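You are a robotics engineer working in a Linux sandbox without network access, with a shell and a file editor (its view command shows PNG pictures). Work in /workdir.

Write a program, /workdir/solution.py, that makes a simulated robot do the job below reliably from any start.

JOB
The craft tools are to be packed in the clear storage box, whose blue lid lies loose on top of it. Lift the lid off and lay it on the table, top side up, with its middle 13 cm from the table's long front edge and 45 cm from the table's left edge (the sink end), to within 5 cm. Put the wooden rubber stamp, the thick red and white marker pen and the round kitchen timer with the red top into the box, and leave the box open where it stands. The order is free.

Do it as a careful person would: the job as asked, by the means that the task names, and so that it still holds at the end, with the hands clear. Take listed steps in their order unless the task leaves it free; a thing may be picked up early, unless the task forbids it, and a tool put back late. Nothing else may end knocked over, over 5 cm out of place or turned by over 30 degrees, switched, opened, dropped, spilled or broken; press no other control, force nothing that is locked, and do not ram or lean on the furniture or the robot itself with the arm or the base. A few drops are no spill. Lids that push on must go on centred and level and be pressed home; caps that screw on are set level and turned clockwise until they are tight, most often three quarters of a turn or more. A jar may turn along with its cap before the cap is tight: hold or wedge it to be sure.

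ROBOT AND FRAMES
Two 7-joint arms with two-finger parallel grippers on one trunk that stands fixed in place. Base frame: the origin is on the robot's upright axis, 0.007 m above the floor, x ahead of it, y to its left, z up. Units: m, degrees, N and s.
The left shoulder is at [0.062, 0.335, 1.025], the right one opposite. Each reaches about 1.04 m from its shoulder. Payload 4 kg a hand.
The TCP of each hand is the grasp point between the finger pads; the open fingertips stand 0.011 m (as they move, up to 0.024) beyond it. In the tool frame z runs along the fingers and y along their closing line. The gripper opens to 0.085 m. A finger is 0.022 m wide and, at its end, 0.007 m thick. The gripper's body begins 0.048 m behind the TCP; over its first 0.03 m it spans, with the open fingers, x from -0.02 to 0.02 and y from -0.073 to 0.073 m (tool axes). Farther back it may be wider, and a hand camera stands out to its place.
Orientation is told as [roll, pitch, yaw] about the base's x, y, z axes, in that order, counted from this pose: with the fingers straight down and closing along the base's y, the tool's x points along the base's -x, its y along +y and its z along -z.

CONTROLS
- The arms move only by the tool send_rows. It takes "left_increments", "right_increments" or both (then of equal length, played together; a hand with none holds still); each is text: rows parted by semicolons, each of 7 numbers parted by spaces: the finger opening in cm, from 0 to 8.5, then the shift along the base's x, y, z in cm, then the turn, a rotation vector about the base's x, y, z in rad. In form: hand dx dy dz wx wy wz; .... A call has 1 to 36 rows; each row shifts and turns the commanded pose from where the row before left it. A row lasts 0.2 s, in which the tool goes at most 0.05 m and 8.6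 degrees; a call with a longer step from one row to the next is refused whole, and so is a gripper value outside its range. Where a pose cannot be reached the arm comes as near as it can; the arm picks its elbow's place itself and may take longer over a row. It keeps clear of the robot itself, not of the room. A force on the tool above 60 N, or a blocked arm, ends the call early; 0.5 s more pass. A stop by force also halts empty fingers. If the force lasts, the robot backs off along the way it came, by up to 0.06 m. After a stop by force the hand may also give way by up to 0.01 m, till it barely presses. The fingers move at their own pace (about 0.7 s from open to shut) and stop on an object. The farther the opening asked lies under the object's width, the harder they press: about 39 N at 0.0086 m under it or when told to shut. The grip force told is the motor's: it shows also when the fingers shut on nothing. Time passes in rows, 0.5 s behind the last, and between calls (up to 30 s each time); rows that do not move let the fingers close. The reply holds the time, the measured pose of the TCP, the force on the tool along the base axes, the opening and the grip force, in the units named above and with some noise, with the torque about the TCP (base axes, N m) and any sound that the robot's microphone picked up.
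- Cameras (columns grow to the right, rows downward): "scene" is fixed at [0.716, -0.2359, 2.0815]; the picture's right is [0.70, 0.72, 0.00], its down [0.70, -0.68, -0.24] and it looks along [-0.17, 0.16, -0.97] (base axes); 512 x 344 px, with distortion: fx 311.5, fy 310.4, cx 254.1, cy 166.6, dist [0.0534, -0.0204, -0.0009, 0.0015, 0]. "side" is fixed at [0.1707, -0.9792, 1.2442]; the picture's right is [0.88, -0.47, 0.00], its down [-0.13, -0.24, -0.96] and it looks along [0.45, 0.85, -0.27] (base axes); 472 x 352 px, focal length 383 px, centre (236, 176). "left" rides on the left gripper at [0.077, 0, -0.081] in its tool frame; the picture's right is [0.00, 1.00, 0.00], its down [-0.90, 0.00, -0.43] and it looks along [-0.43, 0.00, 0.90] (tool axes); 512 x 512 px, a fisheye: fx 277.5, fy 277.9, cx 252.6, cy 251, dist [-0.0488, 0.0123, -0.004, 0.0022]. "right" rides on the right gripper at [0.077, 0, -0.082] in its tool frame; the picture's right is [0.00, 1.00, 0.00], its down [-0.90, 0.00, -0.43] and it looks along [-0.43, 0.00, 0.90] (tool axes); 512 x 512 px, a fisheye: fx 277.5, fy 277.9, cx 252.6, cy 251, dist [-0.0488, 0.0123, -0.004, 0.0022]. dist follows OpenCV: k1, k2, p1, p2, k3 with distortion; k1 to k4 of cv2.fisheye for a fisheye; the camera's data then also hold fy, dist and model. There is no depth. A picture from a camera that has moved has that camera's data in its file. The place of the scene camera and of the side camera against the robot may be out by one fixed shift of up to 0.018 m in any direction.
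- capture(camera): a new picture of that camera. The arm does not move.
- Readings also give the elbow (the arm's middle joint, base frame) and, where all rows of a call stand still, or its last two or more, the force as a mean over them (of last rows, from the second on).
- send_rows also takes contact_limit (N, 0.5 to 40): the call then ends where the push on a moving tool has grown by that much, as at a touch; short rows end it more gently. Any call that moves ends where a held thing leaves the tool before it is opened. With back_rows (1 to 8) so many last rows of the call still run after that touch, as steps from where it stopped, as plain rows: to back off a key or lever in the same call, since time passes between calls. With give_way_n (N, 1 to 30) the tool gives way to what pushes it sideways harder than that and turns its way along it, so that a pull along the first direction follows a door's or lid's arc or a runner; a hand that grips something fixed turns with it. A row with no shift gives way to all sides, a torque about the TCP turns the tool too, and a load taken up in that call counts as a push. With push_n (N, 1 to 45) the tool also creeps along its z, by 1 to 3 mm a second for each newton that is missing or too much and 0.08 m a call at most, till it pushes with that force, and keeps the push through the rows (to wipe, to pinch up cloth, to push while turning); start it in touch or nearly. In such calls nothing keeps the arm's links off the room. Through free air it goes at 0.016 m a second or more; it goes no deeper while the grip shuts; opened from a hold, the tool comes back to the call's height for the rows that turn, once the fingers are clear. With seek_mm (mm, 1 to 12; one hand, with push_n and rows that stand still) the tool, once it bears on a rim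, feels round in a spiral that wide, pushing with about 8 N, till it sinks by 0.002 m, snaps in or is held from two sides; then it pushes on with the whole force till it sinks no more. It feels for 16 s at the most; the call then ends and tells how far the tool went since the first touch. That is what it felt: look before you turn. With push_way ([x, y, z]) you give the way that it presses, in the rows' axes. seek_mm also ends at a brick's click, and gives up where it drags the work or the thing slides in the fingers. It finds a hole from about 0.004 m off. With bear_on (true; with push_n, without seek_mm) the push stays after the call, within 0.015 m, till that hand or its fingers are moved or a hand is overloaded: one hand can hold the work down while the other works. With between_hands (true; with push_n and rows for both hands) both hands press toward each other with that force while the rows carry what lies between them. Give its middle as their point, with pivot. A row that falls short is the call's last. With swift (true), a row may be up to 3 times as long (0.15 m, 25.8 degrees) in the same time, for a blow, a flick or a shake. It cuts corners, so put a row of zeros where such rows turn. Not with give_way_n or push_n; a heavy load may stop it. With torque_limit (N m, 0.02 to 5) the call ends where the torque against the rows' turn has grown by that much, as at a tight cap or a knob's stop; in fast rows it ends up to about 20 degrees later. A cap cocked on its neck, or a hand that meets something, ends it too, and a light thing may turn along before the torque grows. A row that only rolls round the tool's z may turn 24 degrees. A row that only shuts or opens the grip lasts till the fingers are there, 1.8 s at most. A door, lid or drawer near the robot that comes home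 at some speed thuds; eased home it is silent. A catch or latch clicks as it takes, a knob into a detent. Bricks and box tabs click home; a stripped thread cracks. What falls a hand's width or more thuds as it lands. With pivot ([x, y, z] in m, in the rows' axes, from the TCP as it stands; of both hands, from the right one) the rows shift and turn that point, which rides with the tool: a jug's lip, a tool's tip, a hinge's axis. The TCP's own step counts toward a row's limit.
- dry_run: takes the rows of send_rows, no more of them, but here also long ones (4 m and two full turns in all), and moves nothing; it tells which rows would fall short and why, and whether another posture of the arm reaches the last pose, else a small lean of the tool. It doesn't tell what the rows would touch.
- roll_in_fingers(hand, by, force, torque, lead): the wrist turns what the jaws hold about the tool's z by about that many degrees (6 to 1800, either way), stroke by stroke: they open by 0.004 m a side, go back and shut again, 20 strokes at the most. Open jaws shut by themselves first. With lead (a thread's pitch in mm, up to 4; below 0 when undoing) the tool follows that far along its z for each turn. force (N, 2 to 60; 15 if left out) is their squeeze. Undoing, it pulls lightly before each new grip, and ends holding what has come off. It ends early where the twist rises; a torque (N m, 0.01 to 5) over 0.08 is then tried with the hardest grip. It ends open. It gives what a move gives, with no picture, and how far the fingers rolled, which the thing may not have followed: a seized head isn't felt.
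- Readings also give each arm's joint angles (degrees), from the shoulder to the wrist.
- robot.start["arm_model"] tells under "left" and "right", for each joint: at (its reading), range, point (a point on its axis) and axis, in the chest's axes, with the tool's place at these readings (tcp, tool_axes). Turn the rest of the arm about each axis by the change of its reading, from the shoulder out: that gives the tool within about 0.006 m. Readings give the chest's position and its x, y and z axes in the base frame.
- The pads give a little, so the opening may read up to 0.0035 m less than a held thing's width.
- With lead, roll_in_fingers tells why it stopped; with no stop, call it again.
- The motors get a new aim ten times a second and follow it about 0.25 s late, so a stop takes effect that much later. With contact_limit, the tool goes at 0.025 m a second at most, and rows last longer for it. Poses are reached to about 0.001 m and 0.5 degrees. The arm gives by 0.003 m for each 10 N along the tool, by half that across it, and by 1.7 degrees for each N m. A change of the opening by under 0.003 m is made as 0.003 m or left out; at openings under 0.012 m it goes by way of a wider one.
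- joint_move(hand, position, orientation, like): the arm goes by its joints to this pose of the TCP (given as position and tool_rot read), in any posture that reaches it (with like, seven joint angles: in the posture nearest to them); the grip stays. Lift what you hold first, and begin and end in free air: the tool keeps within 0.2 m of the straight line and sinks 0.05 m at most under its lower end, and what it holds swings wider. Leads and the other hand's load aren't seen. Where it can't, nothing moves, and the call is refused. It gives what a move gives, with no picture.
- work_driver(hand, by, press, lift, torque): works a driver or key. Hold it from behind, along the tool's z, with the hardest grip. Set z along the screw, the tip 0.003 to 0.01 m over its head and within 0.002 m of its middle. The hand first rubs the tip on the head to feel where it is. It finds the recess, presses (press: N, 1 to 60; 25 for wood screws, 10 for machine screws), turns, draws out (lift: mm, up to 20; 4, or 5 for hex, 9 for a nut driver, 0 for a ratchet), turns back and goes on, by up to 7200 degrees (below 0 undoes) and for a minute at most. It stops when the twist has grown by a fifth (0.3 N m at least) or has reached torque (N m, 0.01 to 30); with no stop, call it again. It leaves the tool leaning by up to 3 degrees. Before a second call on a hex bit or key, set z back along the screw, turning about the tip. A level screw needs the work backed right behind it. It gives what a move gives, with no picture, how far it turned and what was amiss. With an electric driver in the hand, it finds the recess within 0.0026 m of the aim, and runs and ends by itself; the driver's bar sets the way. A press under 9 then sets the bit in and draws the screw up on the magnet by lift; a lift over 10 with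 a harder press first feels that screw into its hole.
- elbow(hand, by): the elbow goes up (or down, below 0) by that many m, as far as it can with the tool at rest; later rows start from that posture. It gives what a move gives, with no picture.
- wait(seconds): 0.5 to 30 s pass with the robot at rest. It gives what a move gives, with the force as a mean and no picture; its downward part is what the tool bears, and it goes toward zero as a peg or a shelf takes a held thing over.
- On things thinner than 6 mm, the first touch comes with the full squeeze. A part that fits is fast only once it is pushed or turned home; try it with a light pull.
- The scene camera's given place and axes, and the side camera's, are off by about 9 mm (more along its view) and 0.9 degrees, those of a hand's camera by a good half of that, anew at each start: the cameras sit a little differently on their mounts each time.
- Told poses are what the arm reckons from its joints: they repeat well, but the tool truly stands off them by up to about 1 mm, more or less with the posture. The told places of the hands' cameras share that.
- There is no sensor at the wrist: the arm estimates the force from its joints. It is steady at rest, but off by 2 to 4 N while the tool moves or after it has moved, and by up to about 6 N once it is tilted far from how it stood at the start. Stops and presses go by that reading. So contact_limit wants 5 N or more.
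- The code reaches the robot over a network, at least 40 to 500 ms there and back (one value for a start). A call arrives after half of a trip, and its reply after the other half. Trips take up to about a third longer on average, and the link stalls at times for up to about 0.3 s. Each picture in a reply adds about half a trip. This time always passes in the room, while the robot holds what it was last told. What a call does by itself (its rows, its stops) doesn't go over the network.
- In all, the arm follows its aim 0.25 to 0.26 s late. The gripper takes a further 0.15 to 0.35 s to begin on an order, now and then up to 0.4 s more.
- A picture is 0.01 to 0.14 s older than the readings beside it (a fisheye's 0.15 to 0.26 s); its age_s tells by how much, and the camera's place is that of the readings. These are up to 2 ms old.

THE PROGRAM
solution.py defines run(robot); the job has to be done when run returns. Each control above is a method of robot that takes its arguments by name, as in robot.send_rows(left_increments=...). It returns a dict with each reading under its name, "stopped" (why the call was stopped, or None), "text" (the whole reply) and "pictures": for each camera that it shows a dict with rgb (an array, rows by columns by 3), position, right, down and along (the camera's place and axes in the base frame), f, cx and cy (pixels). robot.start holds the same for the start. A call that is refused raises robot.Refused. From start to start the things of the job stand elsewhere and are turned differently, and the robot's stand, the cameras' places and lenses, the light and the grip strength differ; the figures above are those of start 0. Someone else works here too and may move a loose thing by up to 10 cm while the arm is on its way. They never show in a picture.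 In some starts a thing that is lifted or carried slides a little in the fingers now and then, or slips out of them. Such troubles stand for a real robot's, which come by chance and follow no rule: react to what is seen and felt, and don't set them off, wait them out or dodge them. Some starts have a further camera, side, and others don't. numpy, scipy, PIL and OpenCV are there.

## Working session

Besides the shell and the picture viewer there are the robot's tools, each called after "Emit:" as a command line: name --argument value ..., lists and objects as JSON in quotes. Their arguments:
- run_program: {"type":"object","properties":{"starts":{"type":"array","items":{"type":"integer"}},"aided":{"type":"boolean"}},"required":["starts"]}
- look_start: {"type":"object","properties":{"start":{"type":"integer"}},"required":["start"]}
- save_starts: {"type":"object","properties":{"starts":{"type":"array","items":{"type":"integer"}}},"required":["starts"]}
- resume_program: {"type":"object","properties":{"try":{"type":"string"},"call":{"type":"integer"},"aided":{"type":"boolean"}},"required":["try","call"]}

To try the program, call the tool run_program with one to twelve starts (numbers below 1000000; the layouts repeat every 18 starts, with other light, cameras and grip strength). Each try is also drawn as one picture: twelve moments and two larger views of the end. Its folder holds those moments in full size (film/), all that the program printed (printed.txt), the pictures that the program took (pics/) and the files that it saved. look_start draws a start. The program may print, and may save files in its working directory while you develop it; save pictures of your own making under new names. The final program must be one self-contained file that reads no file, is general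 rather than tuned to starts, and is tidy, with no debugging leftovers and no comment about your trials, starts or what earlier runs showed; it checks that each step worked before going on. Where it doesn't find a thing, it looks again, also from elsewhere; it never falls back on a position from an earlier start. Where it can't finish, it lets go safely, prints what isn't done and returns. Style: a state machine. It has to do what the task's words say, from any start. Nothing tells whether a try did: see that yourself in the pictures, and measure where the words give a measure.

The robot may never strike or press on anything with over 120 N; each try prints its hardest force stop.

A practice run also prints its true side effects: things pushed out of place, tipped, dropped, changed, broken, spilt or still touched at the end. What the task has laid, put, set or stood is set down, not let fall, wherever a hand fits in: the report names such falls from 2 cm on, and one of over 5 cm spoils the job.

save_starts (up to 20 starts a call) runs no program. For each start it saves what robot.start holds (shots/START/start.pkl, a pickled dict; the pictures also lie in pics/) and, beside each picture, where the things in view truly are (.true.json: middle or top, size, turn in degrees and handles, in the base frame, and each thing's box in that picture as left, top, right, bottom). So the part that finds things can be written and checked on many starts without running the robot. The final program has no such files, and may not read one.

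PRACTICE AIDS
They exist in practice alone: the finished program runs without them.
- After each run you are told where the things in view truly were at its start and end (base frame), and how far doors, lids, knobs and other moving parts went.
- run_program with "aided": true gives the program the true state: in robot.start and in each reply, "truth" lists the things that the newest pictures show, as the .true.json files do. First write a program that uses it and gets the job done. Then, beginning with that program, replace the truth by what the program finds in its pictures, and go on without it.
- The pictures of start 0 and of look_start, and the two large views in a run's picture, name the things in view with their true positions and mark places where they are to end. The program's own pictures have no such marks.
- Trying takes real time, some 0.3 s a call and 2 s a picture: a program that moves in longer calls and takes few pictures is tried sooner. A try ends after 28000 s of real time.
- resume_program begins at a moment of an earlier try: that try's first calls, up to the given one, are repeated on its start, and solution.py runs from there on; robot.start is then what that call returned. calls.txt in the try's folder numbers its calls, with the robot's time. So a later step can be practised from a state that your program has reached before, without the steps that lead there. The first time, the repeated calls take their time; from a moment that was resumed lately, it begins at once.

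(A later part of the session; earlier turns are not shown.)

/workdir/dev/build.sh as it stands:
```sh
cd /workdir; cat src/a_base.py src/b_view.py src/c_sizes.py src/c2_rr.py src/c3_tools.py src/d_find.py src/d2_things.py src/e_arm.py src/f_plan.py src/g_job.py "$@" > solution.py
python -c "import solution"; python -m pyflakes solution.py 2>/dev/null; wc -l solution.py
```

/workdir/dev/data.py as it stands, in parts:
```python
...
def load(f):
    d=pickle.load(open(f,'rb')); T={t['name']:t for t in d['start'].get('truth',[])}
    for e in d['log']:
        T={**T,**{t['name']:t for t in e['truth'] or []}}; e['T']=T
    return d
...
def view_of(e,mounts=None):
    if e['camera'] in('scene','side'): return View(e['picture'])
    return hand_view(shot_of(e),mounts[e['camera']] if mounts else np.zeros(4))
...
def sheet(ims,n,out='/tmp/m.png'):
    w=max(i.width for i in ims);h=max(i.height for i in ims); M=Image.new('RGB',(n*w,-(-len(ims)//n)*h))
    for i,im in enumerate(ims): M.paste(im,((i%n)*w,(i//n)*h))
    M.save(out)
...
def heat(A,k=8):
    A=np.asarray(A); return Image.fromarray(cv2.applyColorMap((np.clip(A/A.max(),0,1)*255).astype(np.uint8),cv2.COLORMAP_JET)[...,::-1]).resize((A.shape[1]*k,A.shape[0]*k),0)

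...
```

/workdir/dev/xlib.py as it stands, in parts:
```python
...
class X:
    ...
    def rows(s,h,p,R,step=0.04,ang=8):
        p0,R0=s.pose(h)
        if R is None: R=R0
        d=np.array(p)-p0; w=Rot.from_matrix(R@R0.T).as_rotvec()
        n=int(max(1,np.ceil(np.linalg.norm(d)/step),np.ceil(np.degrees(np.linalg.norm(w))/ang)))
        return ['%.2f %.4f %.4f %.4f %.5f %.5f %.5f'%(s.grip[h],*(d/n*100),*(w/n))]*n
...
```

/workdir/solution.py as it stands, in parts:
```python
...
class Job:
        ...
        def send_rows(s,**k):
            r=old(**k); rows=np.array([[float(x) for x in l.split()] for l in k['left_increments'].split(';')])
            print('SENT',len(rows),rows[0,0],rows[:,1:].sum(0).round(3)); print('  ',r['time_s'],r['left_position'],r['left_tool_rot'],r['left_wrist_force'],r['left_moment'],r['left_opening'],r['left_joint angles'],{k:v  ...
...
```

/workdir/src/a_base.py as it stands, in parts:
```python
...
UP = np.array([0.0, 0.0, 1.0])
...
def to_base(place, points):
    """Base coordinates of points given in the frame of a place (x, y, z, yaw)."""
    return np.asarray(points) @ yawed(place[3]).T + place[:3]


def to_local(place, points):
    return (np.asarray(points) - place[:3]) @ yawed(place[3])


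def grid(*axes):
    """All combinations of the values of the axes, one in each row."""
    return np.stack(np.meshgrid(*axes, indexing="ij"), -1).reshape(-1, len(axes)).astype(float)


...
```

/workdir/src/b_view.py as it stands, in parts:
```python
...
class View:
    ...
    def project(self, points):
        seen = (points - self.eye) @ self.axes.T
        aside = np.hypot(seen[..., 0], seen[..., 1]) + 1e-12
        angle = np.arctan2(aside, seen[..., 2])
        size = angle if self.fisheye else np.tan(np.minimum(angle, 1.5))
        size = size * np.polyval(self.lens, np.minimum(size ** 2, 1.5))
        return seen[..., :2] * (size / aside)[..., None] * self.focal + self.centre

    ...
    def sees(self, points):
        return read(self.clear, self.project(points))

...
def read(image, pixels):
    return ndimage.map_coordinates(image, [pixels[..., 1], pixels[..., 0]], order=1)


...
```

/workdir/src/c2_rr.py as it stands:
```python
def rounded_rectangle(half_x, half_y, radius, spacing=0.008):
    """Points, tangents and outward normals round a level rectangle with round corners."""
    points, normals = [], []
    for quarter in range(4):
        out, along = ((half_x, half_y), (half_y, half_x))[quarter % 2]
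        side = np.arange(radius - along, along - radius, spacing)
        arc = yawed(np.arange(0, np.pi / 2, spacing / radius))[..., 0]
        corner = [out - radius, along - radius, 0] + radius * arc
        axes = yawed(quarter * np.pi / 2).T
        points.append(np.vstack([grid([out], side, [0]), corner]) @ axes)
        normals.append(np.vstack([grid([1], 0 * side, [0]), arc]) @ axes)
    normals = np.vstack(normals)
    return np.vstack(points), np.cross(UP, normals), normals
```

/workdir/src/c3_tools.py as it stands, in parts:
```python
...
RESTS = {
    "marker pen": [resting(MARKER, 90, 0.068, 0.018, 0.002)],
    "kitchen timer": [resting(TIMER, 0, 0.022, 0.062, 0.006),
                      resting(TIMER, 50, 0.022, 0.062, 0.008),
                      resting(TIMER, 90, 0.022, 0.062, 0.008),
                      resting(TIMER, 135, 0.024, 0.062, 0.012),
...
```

View /workdir/start0/pics/000_scene.png

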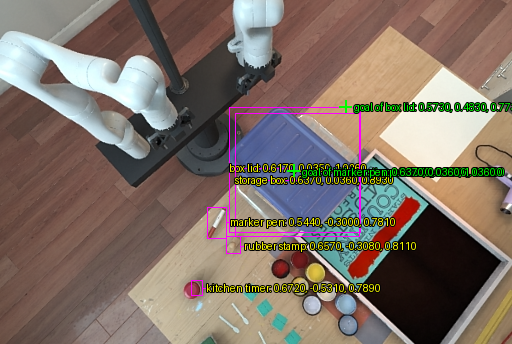

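```bash
cd /workdir && for s in 7 24 28 30 15 123; do echo == $s; cat runs/019_start$s/printed.txt | head -8 | cut -c1-200; grep -B3 -A1 "left the tool\|SETBACK" runs/019_start$s/trace.txt | cut -c1-230 | head -24; done
```

```text
== 7
Setback in carry_tool: stopped in row 5 (right hand): the held thing left the tool; the commanded pose is now the measured one
Setback in carry_tool: stopped in row 15 (right hand): the held thing left the tool; the commanded pose is now the measured one
Setback in carry_tool: stopped in row 14 (right hand): the held thing left the tool; the commanded pose is now the measured one
Setback in choose_tool: the hand cannot get at the rubber stamp
The job is done.
   63 r 157.0 [0.7297, -0.3375, 0.7956] F [0.1, 0.9, 1.2] 0.0852 0.0 [0.728, -0.337, 0.788] 90.0 0  
   64 r 159.1 [0.7296, -0.3375, 0.796] F [-0.6, 0.5, 1.4] 0.0616 43.7 [0.729, -0.337, 0.788] 90.0 0  
STATE carry_tool kit r0 [ 0.729 -0.337  0.771  0.   ] 0.51 
   65 r 160.7 [0.7293, -0.3373, 0.9147] F [1.3, 0.7, -0.5] 0.0268 1.9 [0.73, -0.336, 0.788] 92.0 0 stopped in row 5 (right hand): the held thing left the tool; the commanded pose is now the 
SETBACK
   put room 0.024 cost 0.57
--
   83 r 227.8 [0.7304, -0.3371, 0.7957] F [0.5, -0.4, -1.6] 0.0848 0.0 [0.729, -0.337, 0.788] 91.0 0  
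   84 r 229.9 [0.7304, -0.3371, 0.7957] F [0.1, 0.3, -0.6] 0.0612 43.7 [0.73, -0.336, 0.788] 92.0 0  
STATE carry_tool kit r0 [ 0.73  -0.336  0.771  0.   ] 0.55 
   85 r 233.7 [0.7297, -0.3135, 1.1078] F [-0.9, -1.7, -2.1] 0.0 20.5 [1.105, -0.24, 0.794] -156.0 5 stopped in row 15 (right hand): the held thing left the tool; the commanded pose is now th thud
SETBACK
   put room 0.024 cost 0.55
--
   99 r 287.5 [0.5529, -0.5183, 0.8284] F [-0.7, 1.4, 2.6] 0.062 0.0 [0.552, -0.519, 0.81] 89.0 0  
   100 r 289.5 [0.5529, -0.5183, 0.8285] F [-0.5, 1.4, 2.8] 0.0252 44.1 [0.553, -0.518, 0.81] 89.0 0  
STATE carry_tool rub r0 [ 0.553 -0.518  0.771  1.549] 0.33 
   101 r 292.8 [0.6206, -0.367, 1.1079] F [-0.1, -0.9, 0.4] 0.0 35.3 [0.191, -0.426, 0.03] 56.0 96 stopped in row 14 (right hand): the held thing left the tool; the commanded pose is now th thud
SETBACK
   put room 0.028 cost 0.41
--
   > candidates ['rub r3 [ 0.604 -0.153  0.811  4.844] 0.34', 'rub r3 [0.546 0.185 0.811 1.874] 0.31', 'rub r3 [0.546 0.184 0.811 1.882] 0.31'] 9.8s
STATE choose_tool rub r0 [ 0.553 -0.518  0.771  1.549] 0.33 
   > choose_take cost 19.30 room -0.015 [ 0.18  0.37 -0.91] 0.0s
== 24
Setback in carry_tool: stopped in row 6 (right hand): the held thing left the tool; the commanded pose is now the measured one
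Setback in carry_tool: stopped in row 16 (right hand): the held thing left the tool; the commanded pose is now the measured one
Setback in carry_tool: stopped in row 11 (right hand): the held thing left the tool; the commanded pose is now the measured one
The job is done.
   67 r 174.5 [0.6622, -0.611, 0.7972] F [0.5, 1.1, 1.1] 0.0853 0.0 [0.664, -0.611, 0.795] -91.0 0  
   68 r 176.2 [0.6628, -0.6113, 0.7987] F [0.3, -0.1, 2.2] 0.062 39.0 [0.663, -0.611, 0.795] -91.0 0  
STATE carry_tool kit r0 [ 0.662 -0.61   0.774  0.   ] 0.47 
   69 r 178.0 [0.6626, -0.61, 0.9347] F [0.1, -0.1, -0.1] 0.0276 1.5 [0.674, -0.614, 0.795] -91.0 0 stopped in row 6 (right hand): the held thing left the tool; the commanded pose is now the 
SETBACK
   put room 0.018 cost 0.84
--
   87 r 247.4 [0.6731, -0.6147, 0.7971] F [-1.3, 0.2, 1.2] 0.0853 0.1 [0.674, -0.614, 0.795] -91.0 0  
   88 r 249.6 [0.6735, -0.6149, 0.7982] F [-0.5, -0.5, 3.8] 0.0623 38.3 [0.674, -0.615, 0.795] -91.0 0  
STATE carry_tool kit r0 [ 0.673 -0.614  0.774  0.   ] 0.45 
   89 r 253.9 [0.6692, -0.5426, 1.1102] F [0.7, 0.7, 1.2] 0.0 15.0 [0.779, -0.603, 0.809] -14.0 90 stopped in row 16 (right hand): the held thing left the tool; the commanded pose is now th thud
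SETBACK
   put room 0.014 cost 1.24
--
   103 r 310.6 [0.7773, -0.5979, 0.8109] F [-0.4, 0.5, 1.4] 0.0853 0.0 [0.778, -0.602, 0.809] -14.0 90  
   104 r 312.8 [0.7774, -0.5981, 0.8114] F [-0.3, 0.5, 1.5] 0.062 38.2 [0.778, -0.603, 0.808] -14.0 90  
STATE carry_tool kit r2 [ 0.779 -0.599  0.774  1.353] 0.45 
   105 r 315.8 [0.7806, -0.5956, 1.0826] F [-0.2, 1.5, -0.6] 0.0 24.2 [0.904, -0.517, 0.809] -33.0 90 stopped in row 11 (right hand): the held thing left the tool; the commanded pose is now th thud
SETBACK
   put room 0.014 cost 1.11
== 28
Setback in carry_tool: stopped in row 7 (right hand): the held thing left the tool; the commanded pose is now the measured one
The job is done.
   84 r 221.9 [0.7185, -0.4228, 0.838] F [1.3, -1.1, 1.7] 0.062 0.1 [0.719, -0.423, 0.822] 179.0 0  
   85 r 223.9 [0.7185, -0.423, 0.8382] F [1.3, -1.1, 1.8] 0.0249 28.2 [0.719, -0.423, 0.822] 179.0 0  
STATE carry_tool rub r0 [ 0.718 -0.423  0.784 -0.022] 0.55 
   86 r 226.0 [0.7186, -0.4231, 1.0315] F [-0.6, -0.3, 1.3] 0.0 22.3 [0.817, -0.444, 0.805] -45.0 110 stopped in row 7 (right hand): the held thing left the tool; the commanded pose is now the 
SETBACK
   put room 0.027 cost 0.35
== 30
Setback in carry_tool: stopped in row 16 (right hand): the held thing left the tool; the commanded pose is now the measured one
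The job is done.
   46 r 116.4 [0.7418, -0.3741, 0.7941] F [0.5, -0.9, 1.0] 0.0532 0.1 [0.742, -0.374, 0.778] -91.0 0  
   47 r 118.0 [0.7417, -0.3742, 0.7941] F [0.5, -0.9, 1.0] 0.0163 45.0 [0.741, -0.374, 0.778] -92.0 1  
STATE carry_tool mar r0 [ 0.742 -0.375  0.768  4.684] 0.57 
   48 r 121.9 [0.7184, -0.2971, 1.1059] F [0.3, 0.0, 1.0] 0.0 35.1 [0.74, -0.292, 0.777] -71.0 57 stopped in row 16 (right hand): the held thing left the tool; the commanded pose is now th thud
SETBACK
   put room 0.048 cost 0.08
== 15
Setback in survey: the left hand fell short of its goal
Setback in survey: the left hand fell short of its goal
Setback in survey: the table's edges could not be made out
Setback in carry_tool: stopped in row 6 (right hand): the held thing left the tool; the commanded pose is now the measured one
Setback in find_tools: the right hand fell short of its goal
Setback in find_tools: the right hand fell short of its goal
Setback in find_tools: the right hand fell short of its goal
Setback in find_tools: the right hand fell short of its goal
   10 l 32.4 [0.2988, 0.7799, 1.1772] F [-0.1, -1.2, 1.2] 0.085 0.1 [0.441, 0.1, 1.038] 4.0 0  
   11 capture left #5
   12 l 36.8 [0.2033, 0.1113, 1.2257] F [-0.4, 0.1, 0.4] 0.085 0.1 [0.441, 0.1, 1.038] 4.0 0  
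SETBACK
STATE recover  
--
   28 l 65.3 [0.2986, 0.7801, 1.1775] F [1.9, -1.2, 0.6] 0.085 0.1 [0.441, 0.1, 1.038] 4.0 0  
   29 capture left #13
   30 l 69.7 [0.2036, 0.1073, 1.2257] F [0.3, -0.8, -0.5] 0.085 0.0 [0.441, 0.1, 1.038] 4.0 0  
SETBACK
STATE recover  
--
   > fit_lid [0.443  0.1005 1.027  0.0644] 0.52 0.4s
   > fit_box [ 0.356   0.1     0.785  -0.0031] 0.14 1.8s
   > fit_table [ 0.1826  0.9915  0.785  -0.001 ] 0.15 0.6s
SETBACK
STATE recover  
--
   119 r 277.5 [0.6104, -0.398, 0.808] F [-0.7, -0.6, 0.4] 0.085 0.0 [0.61, -0.399, 0.801] -110.0 0  
   120 r 279.6 [0.6102, -0.3983, 0.8081] F [-0.1, -0.4, 0.3] 0.0612 26.1 [0.61, -0.399, 0.801] -110.0 0  
STATE carry_tool kit r0 [ 0.61  -0.398  0.784  0.   ] 0.56 
   121 r 281.3 [0.6104, -0.3982, 0.9591] F [0.8, -0.6, 0.1] 0.0484 1.2 [0.609, -0.417, 0.801] -111.0 0 stopped in row 6 (right hand): the held thing left the tool; the commanded pose is now the 
SETBACK
   put room 0.023 cost 1.84
== 123
Setback in survey: the left hand fell short of its goal
Setback in survey: the left hand fell short of its goal
Setback in survey: the left hand fell short of its goal
Setback in survey: the left hand fell short of its goal
Setback in survey: the left hand fell short of its goal
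Setback in survey: the left hand fell short of its goal
Setback in survey: the left hand fell short of its goal
Setback in survey: the left hand fell short of its goal
   10 l 34.8 [0.2779, 0.8001, 1.1776] F [0.1, -0.4, -0.7] 0.0853 0.0 [0.441, 0.1, 1.042] 4.0 0  
   11 capture left #5
   12 l 39.9 [0.1837, 0.1332, 1.225] F [0.4, -0.7, 0.0] 0.0853 0.2 [0.441, 0.1, 1.042] 4.0 0  
SETBACK
STATE recover  
--
   28 l 72.5 [0.2799, 0.7997, 1.1772] F [-0.8, -2.1, -0.9] 0.0853 0.1 [0.441, 0.1, 1.042] 4.0 0  
   29 capture left #13
   30 l 77.6 [0.1842, 0.1345, 1.225] F [1.4, -2.3, -1.4] 0.0853 0.1 [0.441, 0.1, 1.042] 4.0 0  
SETBACK
STATE recover  
--
   46 l 110.1 [0.2784, 0.7998, 1.1773] F [1.8, -2.1, 0.6] 0.0853 0.0 [0.441, 0.1, 1.042] 4.0 0  
   47 capture left #21
   48 l 115.4 [0.1843, 0.1337, 1.2254] F [1.3, -1.6, -2.2] 0.0853 0.1 [0.441, 0.1, 1.042] 4.0 0  
SETBACK
STATE recover  
--
   64 l 148.2 [0.2786, 0.8001, 1.1783] F [0.0, -1.0, -0.7] 0.0853 0.1 [0.441, 0.1, 1.042] 4.0 0  
   65 capture left #29
   66 l 153.2 [0.1843, 0.1349, 1.2262] F [1.0, -1.6, -0.9] 0.0853 0.0 [0.441, 0.1, 1.042] 4.0 0  
SETBACK
STATE recover  
--
```

```bash
cd /workdir && python - <<'E'
import json,glob
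for s in range(18):
    T={}
    for f in glob.glob('shots/%d/**/*.true.json'%s,recursive=True):
        d=json.load(open(f))
        d=d if isinstance(d,list) else d.get('things',d)
        for t in d: T[t['name']]=t
    if s==0:
        for n,t in T.items(): print(n,{k:v for k,v in t.items() if k not in('name','box')})
    print(s,*[(n[:6],T[n].get('centre') or T[n].get('top'),T[n].get('yaw')) for n in('storage box','marker pen','kitchen timer','rubber stamp','wooden table leaf') if n in T])
E
```

```text
box lid {'centre': [0.617, 0.035, 1.026], 'size': [0.4, 0.29, 0.024], 'yaw': 3.0, 'tilt': 0, 'foot_top_z': [1.014, 1.037]}
kitchen timer {'centre': [0.672, -0.531, 0.789], 'size': [0.062, 0.062, 0.034], 'yaw': -29.0, 'tilt': 0, 'foot_top_z': [0.772, 0.807]}
storage box {'centre': [0.637, 0.036, 0.893], 'size': [0.391, 0.281, 0.242], 'yaw': -87.0, 'tilt': 0, 'foot_top_z': [0.772, 1.014]}
rubber stamp {'centre': [0.657, -0.308, 0.811], 'size': [0.062, 0.03, 0.078], 'yaw': 103.0, 'tilt': 0, 'foot_top_z': [0.772, 0.85]}
marker pen {'centre': [0.544, -0.3, 0.781], 'size': [0.135, 0.02, 0.018], 'yaw': -71.0, 'tilt': 0, 'foot_top_z': [0.772, 0.79]}
0 ('storag', [0.637, 0.036, 0.893], -87.0) ('marker', [0.544, -0.3, 0.781], -71.0) ('kitche', [0.672, -0.531, 0.789], -29.0) ('rubber', [0.657, -0.308, 0.811], 103.0)
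1 ('storag', [0.55, -0.124, 0.897], -98.0) ('marker', [0.598, -0.666, 0.786], -63.0) ('kitche', [0.572, -0.507, 0.794], 31.0) ('rubber', [0.452, -0.503, 0.815], 82.0) ('wooden', [0.584, 0.011, 0.777], -95.0)
2 ('storag', [0.575, 0.05, 0.899], 89.0) ('marker', [0.583, -0.306, 0.787], -133.0) ('kitche', [0.721, -0.276, 0.795], -73.0) ('rubber', [0.707, -0.402, 0.817], -51.0)
3 ('storag', [0.627, 0.021, 0.903], -87.0) ('marker', [0.527, -0.388, 0.791], 164.0) ('kitche', [0.547, -0.516, 0.799], -110.0) ('rubber', [0.676, -0.244, 0.821], -51.0)
4 ('storag', [0.611, 0.022, 0.902], 82.0) ('marker', [0.582, -0.622, 0.79], 27.0) ('kitche', [0.722, -0.48, 0.799], 143.0) ('rubber', [0.685, -0.25, 0.82], -97.0) ('wooden', [0.639, 0.117, 0.781], -89.0)
5 ('storag', [0.588, 0.037, 0.908], -92.0) ('marker', [0.554, -0.51, 0.796], -58.0) ('kitche', [0.736, -0.403, 0.804], -99.0) ('rubber', [0.499, -0.278, 0.826], 163.0)
6 ('storag', [0.598, -0.051, 0.909], 84.0) ('marker', [0.537, -0.54, 0.797], -172.0) ('kitche', [0.664, -0.611, 0.805], -91.0) ('rubber', [0.544, -0.329, 0.827], 155.0)
7 ('storag', [0.647, 0.023, 0.892], -89.0) ('marker', [0.64, -0.44, 0.78], 6.0) ('kitche', [0.728, -0.337, 0.788], 90.0) ('rubber', [0.552, -0.519, 0.81], 89.0)
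8 ('storag', [0.556, -0.05, 0.895], 77.0) ('marker', [0.45, -0.354, 0.784], -99.0) ('kitche', [0.56, -0.437, 0.792], 158.0) ('rubber', [0.458, -0.577, 0.813], 135.0)
9 ('storag', [0.625, 0.059, 0.896], -85.0) ('marker', [0.758, -0.578, 0.784], 92.0) ('kitche', [0.663, -0.211, 0.793], 107.0) ('rubber', [0.764, -0.267, 0.814], 145.0)
10 ('storag', [0.598, 0.081, 0.896], -79.0) ('marker', [0.724, -0.337, 0.784], 156.0) ('kitche', [0.692, -0.19, 0.793], 9.0) ('rubber', [0.719, -0.423, 0.814], 179.0)
11 ('storag', [0.58, 0.154, 0.899], 98.0) ('marker', [0.506, -0.49, 0.787], -71.0) ('kitche', [0.676, -0.104, 0.796], 62.0) ('rubber', [0.516, -0.104, 0.817], 147.0)
12 ('storag', [0.586, 0.107, 0.908], 85.0) ('marker', [0.742, -0.374, 0.796], -91.0) ('kitche', [0.667, -0.453, 0.805], 94.0) ('rubber', [0.72, -0.21, 0.826], 11.0)
13 ('storag', [0.585, -0.08, 0.909], -96.0) ('marker', [0.53, -0.376, 0.797], -114.0) ('kitche', [0.61, -0.394, 0.805], -92.0) ('rubber', [0.634, -0.501, 0.827], 96.0)
14 ('storag', [0.662, 0.158, 0.907], 89.0) ('marker', [0.571, -0.43, 0.795], -8.0) ('kitche', [0.679, -0.239, 0.803], -14.0) ('rubber', [0.546, -0.25, 0.825], -113.0) ('wooden', [0.648, 0.136, 0.786], -88.0)
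15 ('storag', [0.461, 0.101, 0.905], -86.0) ('marker', [0.413, -0.371, 0.793], -91.0) ('kitche', [0.61, -0.399, 0.801], -110.0) ('rubber', [0.605, -0.165, 0.823], 78.0)
16 ('storag', [0.63, 0.108, 0.899], -83.0) ('marker', [0.748, -0.298, 0.787], 69.0) ('kitche', [0.731, -0.139, 0.795], -9.0) ('rubber', [0.517, -0.171, 0.817], 78.0)
17 ('storag', [0.564, -0.025, 0.896], 94.0) ('marker', [0.691, -0.56, 0.784], 40.0) ('kitche', [0.579, -0.493, 0.792], 106.0) ('rubber', [0.572, -0.405, 0.814], 45.0)
```

```bash
cd /workdir && cat > /tmp/x.py <<'E'

def run(robot):
    def s(rows,**k):
        r=robot.send_rows(right_increments='; '.join(rows),**k)
        print(rows[0],len(rows),r['right_position'],r['right_tool_rot'],r['stopped'],{k:v for k,v in r.items() if 'reach' in k})
        return r
    s(['8.5 4 0 0 0 0 0']*16+['8.5 0 0 0 0 0 0'])
    s(['8.5 0 0 0 0 0 0']*2)
    r=s(['8.5 -4 0 0 0 0 0']*8+['8.5 0 0 0 0 0 0'])
    r=s(['8.5 4 0 0 0 0 0']*12+['8.5 -4 0 0 0 0 0']*12+['8.5 0 0 0 0 0 0'])
    print(r['text']); print(list(r))
    r=s(['8.5 -4 -1 0 0 0 0']*12+['8.5 0 0 0 0 0 0'])
    r=s(['8.5 4 1 0 0 0 0']*6+['8.5 0 0 0 0 0 0'])
    c=robot.capture(camera='right'); print(list(c))
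    print(robot.dry_run(right_increments='8.5 60 0 0 0 0 0')['text'])
    print(robot.dry_run(right_increments='8.5 1 0 0 0 0 0')['text'])
E
bash dev/build.sh /tmp/x.py; grep -h "candidates" runs/019_start{7,24,28}/trace.txt | cut -c1-200
```

```text
1410 solution.py
   > candidates ['mar r0 [ 0.644 -0.436  0.771  6.379] 0.54', 'mar r0 [ 0.601 -0.44   0.771  3.243] 0.27', 'mar r0 [ 0.711 -0.362  0.771  1.446] 0.12'] 5.3s
   > candidates ['kit r0 [ 0.732 -0.333  0.771  0.   ] 0.47', 'kit r0 [ 0.732 -0.333  0.771  0.   ] 0.47', 'kit r0 [ 0.607 -0.472  0.771  0.   ] 0.04'] 0.5s
   > candidates ['rub r0 [ 0.555 -0.516  0.771  1.527] 0.31', 'rub r0 [ 0.555 -0.516  0.771  1.527] 0.31', 'rub r0 [ 0.814 -0.468  0.771  0.011] 0.17'] 2.9s
   > candidates ['kit r0 [ 0.732 -0.333  0.771  0.   ] 0.47', 'kit r0 [ 0.731 -0.333  0.771  0.   ] 0.46', 'kit r0 [ 0.58  -0.712  0.771  0.   ] 0.01'] 0.7s
   > candidates ['rub r0 [ 0.554 -0.516  0.771  1.582] 0.33', 'rub r0 [ 0.538 -0.501  0.771  3.174] 0.19', 'rub r0 [ 0.814 -0.552  0.771  0.098] 0.18'] 3.2s
   > candidates ['kit r0 [ 0.732 -0.333  0.771  0.   ] 0.47', 'kit r0 [ 0.732 -0.332  0.771  0.   ] 0.47', 'kit r0 [ 0.732 -0.333  0.771  0.   ] 0.47'] 43.8s
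   > candidates ['kit r3 [ 0.713 -0.173  0.811  5.149] 0.33', 'kit r3 [ 0.534 -0.169  0.811  4.931] 0.27', 'kit r4 [ 0.577 -0.095  0.811  0.   ] 0.26'] 9.4s
   > candidates ['rub r0 [ 0.554 -0.516  0.771  1.527] 0.28', 'rub r0 [ 0.558 -0.516  0.771  1.516] 0.26', 'rub r0 [ 0.814 -0.468  0.771  3.12 ] 0.17'] 2.8s
   > candidates ['kit r2 [ 0.86  -0.562  0.771  4.821] 0.21', 'kit r3 [ 0.539 -0.648  0.771  4.145] 0.20', 'kit r2 [ 0.857 -0.751  0.771  6.261] 0.19'] 42.1s
   > candidates ['kit r3 [ 0.595 -0.173  0.811  4.625] 0.26', 'kit r2 [0.59  0.084 0.811 1.636] 0.24', 'kit r3 [ 0.531 -0.166  0.811  4.309] 0.24'] 9.3s
   > candidates ['rub r0 [ 0.555 -0.517  0.771  1.582] 0.31', 'rub r0 [ 0.815 -0.552  0.771  0.109] 0.23', 'rub r0 [ 0.815 -0.552  0.771  0.109] 0.23'] 2.9s
   > candidates ['kit r2 [ 0.862 -0.562  0.771  4.778] 0.24', 'kit r2 [ 0.862 -0.562  0.771  4.778] 0.24', 'kit r2 [ 0.796 -0.103  0.771  0.109] 0.23'] 26.9s
   > candidates ['kit r3 [0.589 0.087 0.811 1.625] 0.27', 'kit r4 [ 0.62  -0.159  0.811  0.   ] 0.24', 'kit r2 [0.552 0.189 0.811 0.295] 0.22'] 8.3s
   > candidates ['rub r3 [ 0.78  -0.137  0.771  3.005] 0.26', 'rub r3 [ 0.755 -0.144  0.771  2.869] 0.25', 'rub r3 [ 0.795 -0.219  0.771  1.696] 0.22'] 19.6s
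   > candidates ['rub r3 [ 0.604 -0.153  0.811  4.844] 0.34', 'rub r3 [0.546 0.185 0.811 1.874] 0.31', 'rub r3 [0.546 0.184 0.811 1.882] 0.31'] 9.8s
   > candidates ['rub r3 [ 0.794 -0.218  0.771  1.631] 0.28', 'rub r3 [ 0.789 -0.116  0.771  2.311] 0.26', 'rub r3 [ 0.915 -0.699  0.771  0.88 ] 0.22'] 20.8s
   > candidates ['rub r0 [ 0.585 -0.119  0.811  3.142] 0.33', 'rub r0 [ 0.585 -0.119  0.811  0.022] 0.33', 'rub r3 [ 0.527 -0.092  0.811  2.983] 0.32'] 11.4s
   > candidates ['mar r0 [ 0.538 -0.544  0.774  3.282] 0.44', 'mar r0 [ 0.58  -0.537  0.774  0.141] 0.22', 'mar r0 [ 0.446 -0.556  0.774  0.164] 0.18'] 12.6s
   > candidates ['kit r0 [ 0.665 -0.612  0.774  0.   ] 0.36', 'kit r0 [ 0.665 -0.612  0.774  0.   ] 0.36', 'kit r0 [ 0.786 -0.3    0.774  0.   ] 0.07'] 1.3s
   > candidates ['rub r0 [ 0.545 -0.33   0.774  2.716] 0.40', 'rub r0 [ 0.545 -0.33   0.774  2.727] 0.40', 'rub r0 [ 0.422 -0.598  0.774  3.065] 0.25'] 9.7s
   > candidates ['kit r0 [ 0.665 -0.612  0.774  0.   ] 0.34', 'kit r0 [ 0.666 -0.612  0.774  0.   ] 0.34', 'kit r0 [ 0.433 -0.49   0.774  0.   ] 0.07'] 2.2s
   > candidates ['rub r0 [ 0.545 -0.331  0.774  2.738] 0.41', 'rub r0 [ 0.545 -0.331  0.774  2.738] 0.41', 'rub r0 [ 0.545 -0.331  0.774  2.738] 0.41'] 12.7s
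   > candidates ['kit r0 [ 0.676 -0.615  0.774  0.   ] 0.33', 'kit r0 [ 0.676 -0.615  0.774  0.   ] 0.33', 'kit r2 [ 0.436 -0.553  0.774  3.087] 0.22'] 32.7s
   > candidates ['kit r4 [ 0.512 -0.168  0.814  0.   ] 0.31', 'kit r2 [ 0.555 -0.133  0.814  4.669] 0.27', 'kit r2 [ 0.555 -0.133  0.814  4.669] 0.27'] 18.5s
   > candidates ['rub r0 [ 0.545 -0.331  0.774  2.727] 0.41', 'rub r0 [ 0.545 -0.331  0.774  2.727] 0.41', 'rub r0 [ 0.545 -0.331  0.774  2.727] 0.41'] 6.1s
   > candidates ['kit r2 [ 0.782 -0.597  0.774  1.331] 0.50', 'kit r2 [ 0.782 -0.597  0.774  1.331] 0.50', 'kit r2 [ 0.782 -0.597  0.774  1.331] 0.50'] 27.6s
   > candidates ['kit r4 [ 0.513 -0.167  0.814  0.   ] 0.31', 'kit r4 [ 0.513 -0.167  0.814  0.   ] 0.31', 'kit r2 [ 0.641 -0.137  0.814  4.68 ] 0.23'] 13.7s
   > candidates ['rub r0 [ 0.545 -0.33   0.774  2.738] 0.41', 'rub r0 [ 0.545 -0.33   0.774  2.738] 0.41', 'rub r0 [ 0.545 -0.33   0.774  2.738] 0.41'] 4.7s
   > candidates ['kit r2 [ 0.438 -0.546  0.774  3.043] 0.20', 'kit r2 [ 0.438 -0.546  0.774  3.043] 0.20', 'kit r3 [ 0.547 -0.339  0.774  1.451] 0.19'] 23.7s
   > candidates ['kit r4 [ 0.513 -0.166  0.814  0.   ] 0.31', 'kit r4 [ 0.513 -0.166  0.814  0.   ] 0.31', 'kit r4 [ 0.513 -0.167  0.814  0.   ] 0.31'] 8.7s
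   > candidates ['rub r0 [ 0.545 -0.331  0.774 -0.436] 0.36', 'rub r0 [ 0.545 -0.331  0.774  2.716] 0.36', 'rub r0 [ 0.423 -0.59   0.774  3.043] 0.27'] 2.6s
   > candidates ['mar r0 [ 0.722 -0.339  0.784  2.718] 0.55', 'mar r0 [ 0.763 -0.181  0.784  1.616] 0.15', 'mar r0 [ 0.45  -0.047  0.784  4.74 ] 0.13'] 5.7s
   > candidates ['kit r0 [ 0.692 -0.191  0.784  0.   ] 0.46', 'kit r0 [ 0.692 -0.19   0.784  0.   ] 0.46', 'kit r0 [ 0.813 -0.285  0.784  0.   ] 0.07'] 1.0s
   > candidates ['rub r0 [ 0.719 -0.424  0.784  3.098] 0.49', 'rub r0 [ 0.719 -0.424  0.784  3.098] 0.49', 'rub r0 [ 0.702 -0.408  0.784  1.604] 0.20'] 8.4s
   > candidates ['kit r0 [ 0.692 -0.19   0.784  0.   ] 0.48', 'kit r0 [ 0.692 -0.19   0.784  0.   ] 0.48', 'kit r0 [ 0.686 -0.754  0.784  0.   ] 0.08'] 0.6s
   > candidates ['rub r0 [ 0.72  -0.424  0.784  3.12 ] 0.46', 'rub r0 [ 0.72  -0.424  0.784  3.131] 0.46', 'rub r0 [ 0.666 -0.753  0.784  0.022] 0.17'] 4.1s
   > candidates ['rub r0 [ 0.719 -0.424  0.784 -0.033] 0.49', 'rub r0 [ 0.719 -0.424  0.784 -0.033] 0.48', 'rub r0 [ 0.801 -0.498  0.784 -0.055] 0.21'] 3.2s
   > candidates ['rub r3 [ 0.668 -0.762  0.784  4.779] 0.26', 'rub r3 [ 0.668 -0.762  0.784  4.779] 0.26', 'rub r3 [ 0.592 -0.766  0.784  4.751] 0.24'] 39.0s
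   > candidates ['rub r3 [0.51  0.131 0.824 1.846] 0.40', 'rub r1 [0.611 0.1   0.824 2.544] 0.35', 'rub r3 [ 0.563 -0.111  0.824  4.937] 0.34'] 16.3s
```

Emit:
run_program --starts '[0]' --aided true

```text
start 0: the program ran to its end; ended at 18 s after 9 calls; force stops 0; side effects: none; picture: runs/021_start0/film.png
truly, at the start (base frame, m): box lid middle [0.617, 0.035, 1.026], turned 3.0 degrees; kitchen timer middle [0.672, -0.531, 0.789], turned -29.0 degrees; storage box middle [0.637, 0.036, 0.893], turned -87.0 degrees; rubber stamp middle [0.657, -0.308, 0.811], turned 103.0 degrees; marker pen middle [0.544, -0.3, 0.781], turned -71.0 degrees
truly, at the end (base frame, m): box lid middle [0.617, 0.035, 1.026], turned 3.0 degrees; kitchen timer middle [0.672, -0.531, 0.789], turned -29.0 degrees; storage box middle [0.637, 0.036, 0.893], turned -87.0 degrees; rubber stamp middle [0.657, -0.308, 0.811], turned 103.0 degrees; marker pen middle [0.544, -0.3, 0.781], turned -71.0 degrees
8.5 4 0 0 0 0 0 17 [0.5669, -0.1928, 1.2039] [0.2, -0.3, -0.1] None {'right hand out of reach, approached as far as the arm can': 'row 7 (row 7: joint 6 at its end (1 is at the shoulder); short by 0.037 m and 0.0 degrees)'}
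8.5 0 0 0 0 0 0 2 [0.5668, -0.1928, 1.204] [0.2, -0.3, -0.1] None {}
8.5 -4 0 0 0 0 0 9 [0.2459, -0.1924, 1.204] [0.2, -0.4, -0.1] None {}
8.5 4 0 0 0 0 0 25 [0.5707, -0.1932, 1.2027] [0.1, -0.6, -0.1] None {'right hand out of reach, approached as far as the arm can': 'row 9 (row 9: joint 6 at its end (1 is at the shoulder); short by 0.036 m and 0.0 degrees)'}
time_s: 10.2
left_position: [0.3632, 0.1005, 1.205]
left_tool_rot: [0.1, -0.2, -0.2]
left_wrist_force: [1.9, 0.3, -0.2]
left_moment: [-0.05, 0.24, 0.0]
left_opening: 0.0853
left_grasp_force: 0.0
left_joint angles: [25.3, 11.0, -15.8, 65.4, 3.2, 103.9, 140.1]
left_elbow: [0.1329, 0.3021, 1.4379]
right_position: [0.5707, -0.1932, 1.2027]
right_tool_rot: [0.1, -0.6, -0.1]
right_wrist_force: [1.0, -1.5, -1.9]
right_moment: [0.17, 0.22, -0.07]
right_opening: 0.0853
right_grasp_force: 0.0
right_joint angles: [14.0, 36.2, -3.3, 25.9, 2.2, 117.4, 164.2]
right_elbow: [0.3022, -0.275, 1.3649]
right hand out of reach, approached as far as the arm can: row 9 (row 9: joint 6 at its end (1 is at the shoulder); short by 0.036 m and 0.0 degrees)
right joints allow a turn about the tool's z of: [340.0, -10.0]
chest position: [0.0001, 0.0001, 1.0249]
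chest axes: [[1.0, 0.0001, 0.0], [-0.0001, 1.0, 0.0], [0.0, 0.0, 1.0]]
['stopped', 'text', 'time_s', 'left_position', 'left_tool_rot', 'left_wrist_force', 'left_moment', 'left_opening', 'left_grasp_force', 'left_joint angles', 'left_elbow', 'right_position', 'right_tool_rot', 'right_wrist_force', 'right_moment', 'right_opening', 'right_grasp_force', 'right_joint angles', 'right_elbow', 'right hand out of reach, approached as far as the arm can', "right joints allow a turn about the tool's z of", 'chest position', 'chest axes', 'truth', 'pictures']
8.5 -4 -1 0 0 0 0 13 [0.0906, -0.3133, 1.2029] [0.2, -0.7, -0.1] None {}
8.5 4 1 0 0 0 0 7 [0.331, -0.2531, 1.2024] [0.1, -0.6, -0.2] None {}
['stopped', 'text', 'taken', 'truth', 'pictures']
right hand would fall short: row 1 (row 1: joint 6, 7 at its end (1 is at the shoulder); short by 0.341 m and 1.0 degrees; no clear posture reaches the last pose from here)
every row is in reach
```

```bash
cd /workdir && cat > dev/t_chg.py <<'E'
exec(open('dev/data.py').read())
ims=[]
for s in (7,24,28,30):
    f='runs/019_start%d/log.pkl'%s; d=load(f); m=d['mounts']; box=d['box']; tb=d['table']
    es=[e for e in d['log'] if e['tag']=='find_tools']; sw=[es[i:i+3] for i in range(0,len(es)-2,3)]
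    by=to_local(tb,box[:3])[1]; xs=np.arange(-0.03,0.6,0.004); ys=np.arange(-1.69,by+0.2,0.004)
    P=to_base(tb,grid(xs,ys,[0]))
    def tones(e,h):
        v=view_of(e,m); px=v.project(P+h*UP); t=cv2.GaussianBlur(v.tone,(0,0),1.5)
        return np.stack([read(t[...,c],px) for c in range(3)],-1),v.sees(P+h*UP)
    pick={7:[3],24:[3,4],28:[3],30:[1]}[s]
    for k in pick:
        row=[]
        for j in range(3):
            a,sa=tones(sw[0][j],0.02); b,sb=tones(sw[k][j],0.02)
            D=(np.linalg.norm(a-b-np.median((a-b)[sa*sb>.9],0),axis=1)*sa*sb).reshape(len(xs),len(ys))[::-1,::-1]
            if j==1: ims.append(Image.fromarray(np.clip(np.exp(b)-12,0,255).astype(np.uint8).reshape(len(xs),len(ys),3)[::-1,::-1]).resize((int(len(ys)*1.5),int(len(xs)*1.5))))
            D[0,0]=0.5; row.append(heat(np.minimum(D,0.5),1).resize((int(len(ys)*1.5),int(len(xs)*1.5))))
        ims+=row
        print(s,k,[(n,sw[k][2]['T'][n]['centre']) for n in RESTS])
sheet(ims,4)
E
python dev/t_chg.py
```

```text
7 3 [('marker pen', [0.649, 0.026, 0.82]), ('kitchen timer', [1.113, -0.255, 0.793]), ('rubber stamp', [0.552, -0.519, 0.81])]
24 3 [('marker pen', [0.598, -0.039, 0.826]), ('kitchen timer', [0.778, -0.602, 0.809]), ('rubber stamp', [0.544, -0.33, 0.816])]
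24 4 [('marker pen', [0.598, -0.039, 0.826]), ('kitchen timer', [0.919, -0.527, 0.809]), ('rubber stamp', [0.544, -0.33, 0.816])]
28 3 [('marker pen', [0.598, 0.081, 0.832]), ('kitchen timer', [0.633, 0.005, 0.84]), ('rubber stamp', [0.817, -0.444, 0.805])]
30 1 [('marker pen', [0.74, -0.292, 0.777]), ('kitchen timer', [0.667, -0.453, 0.787]), ('rubber stamp', [0.717, -0.19, 0.808])]
```

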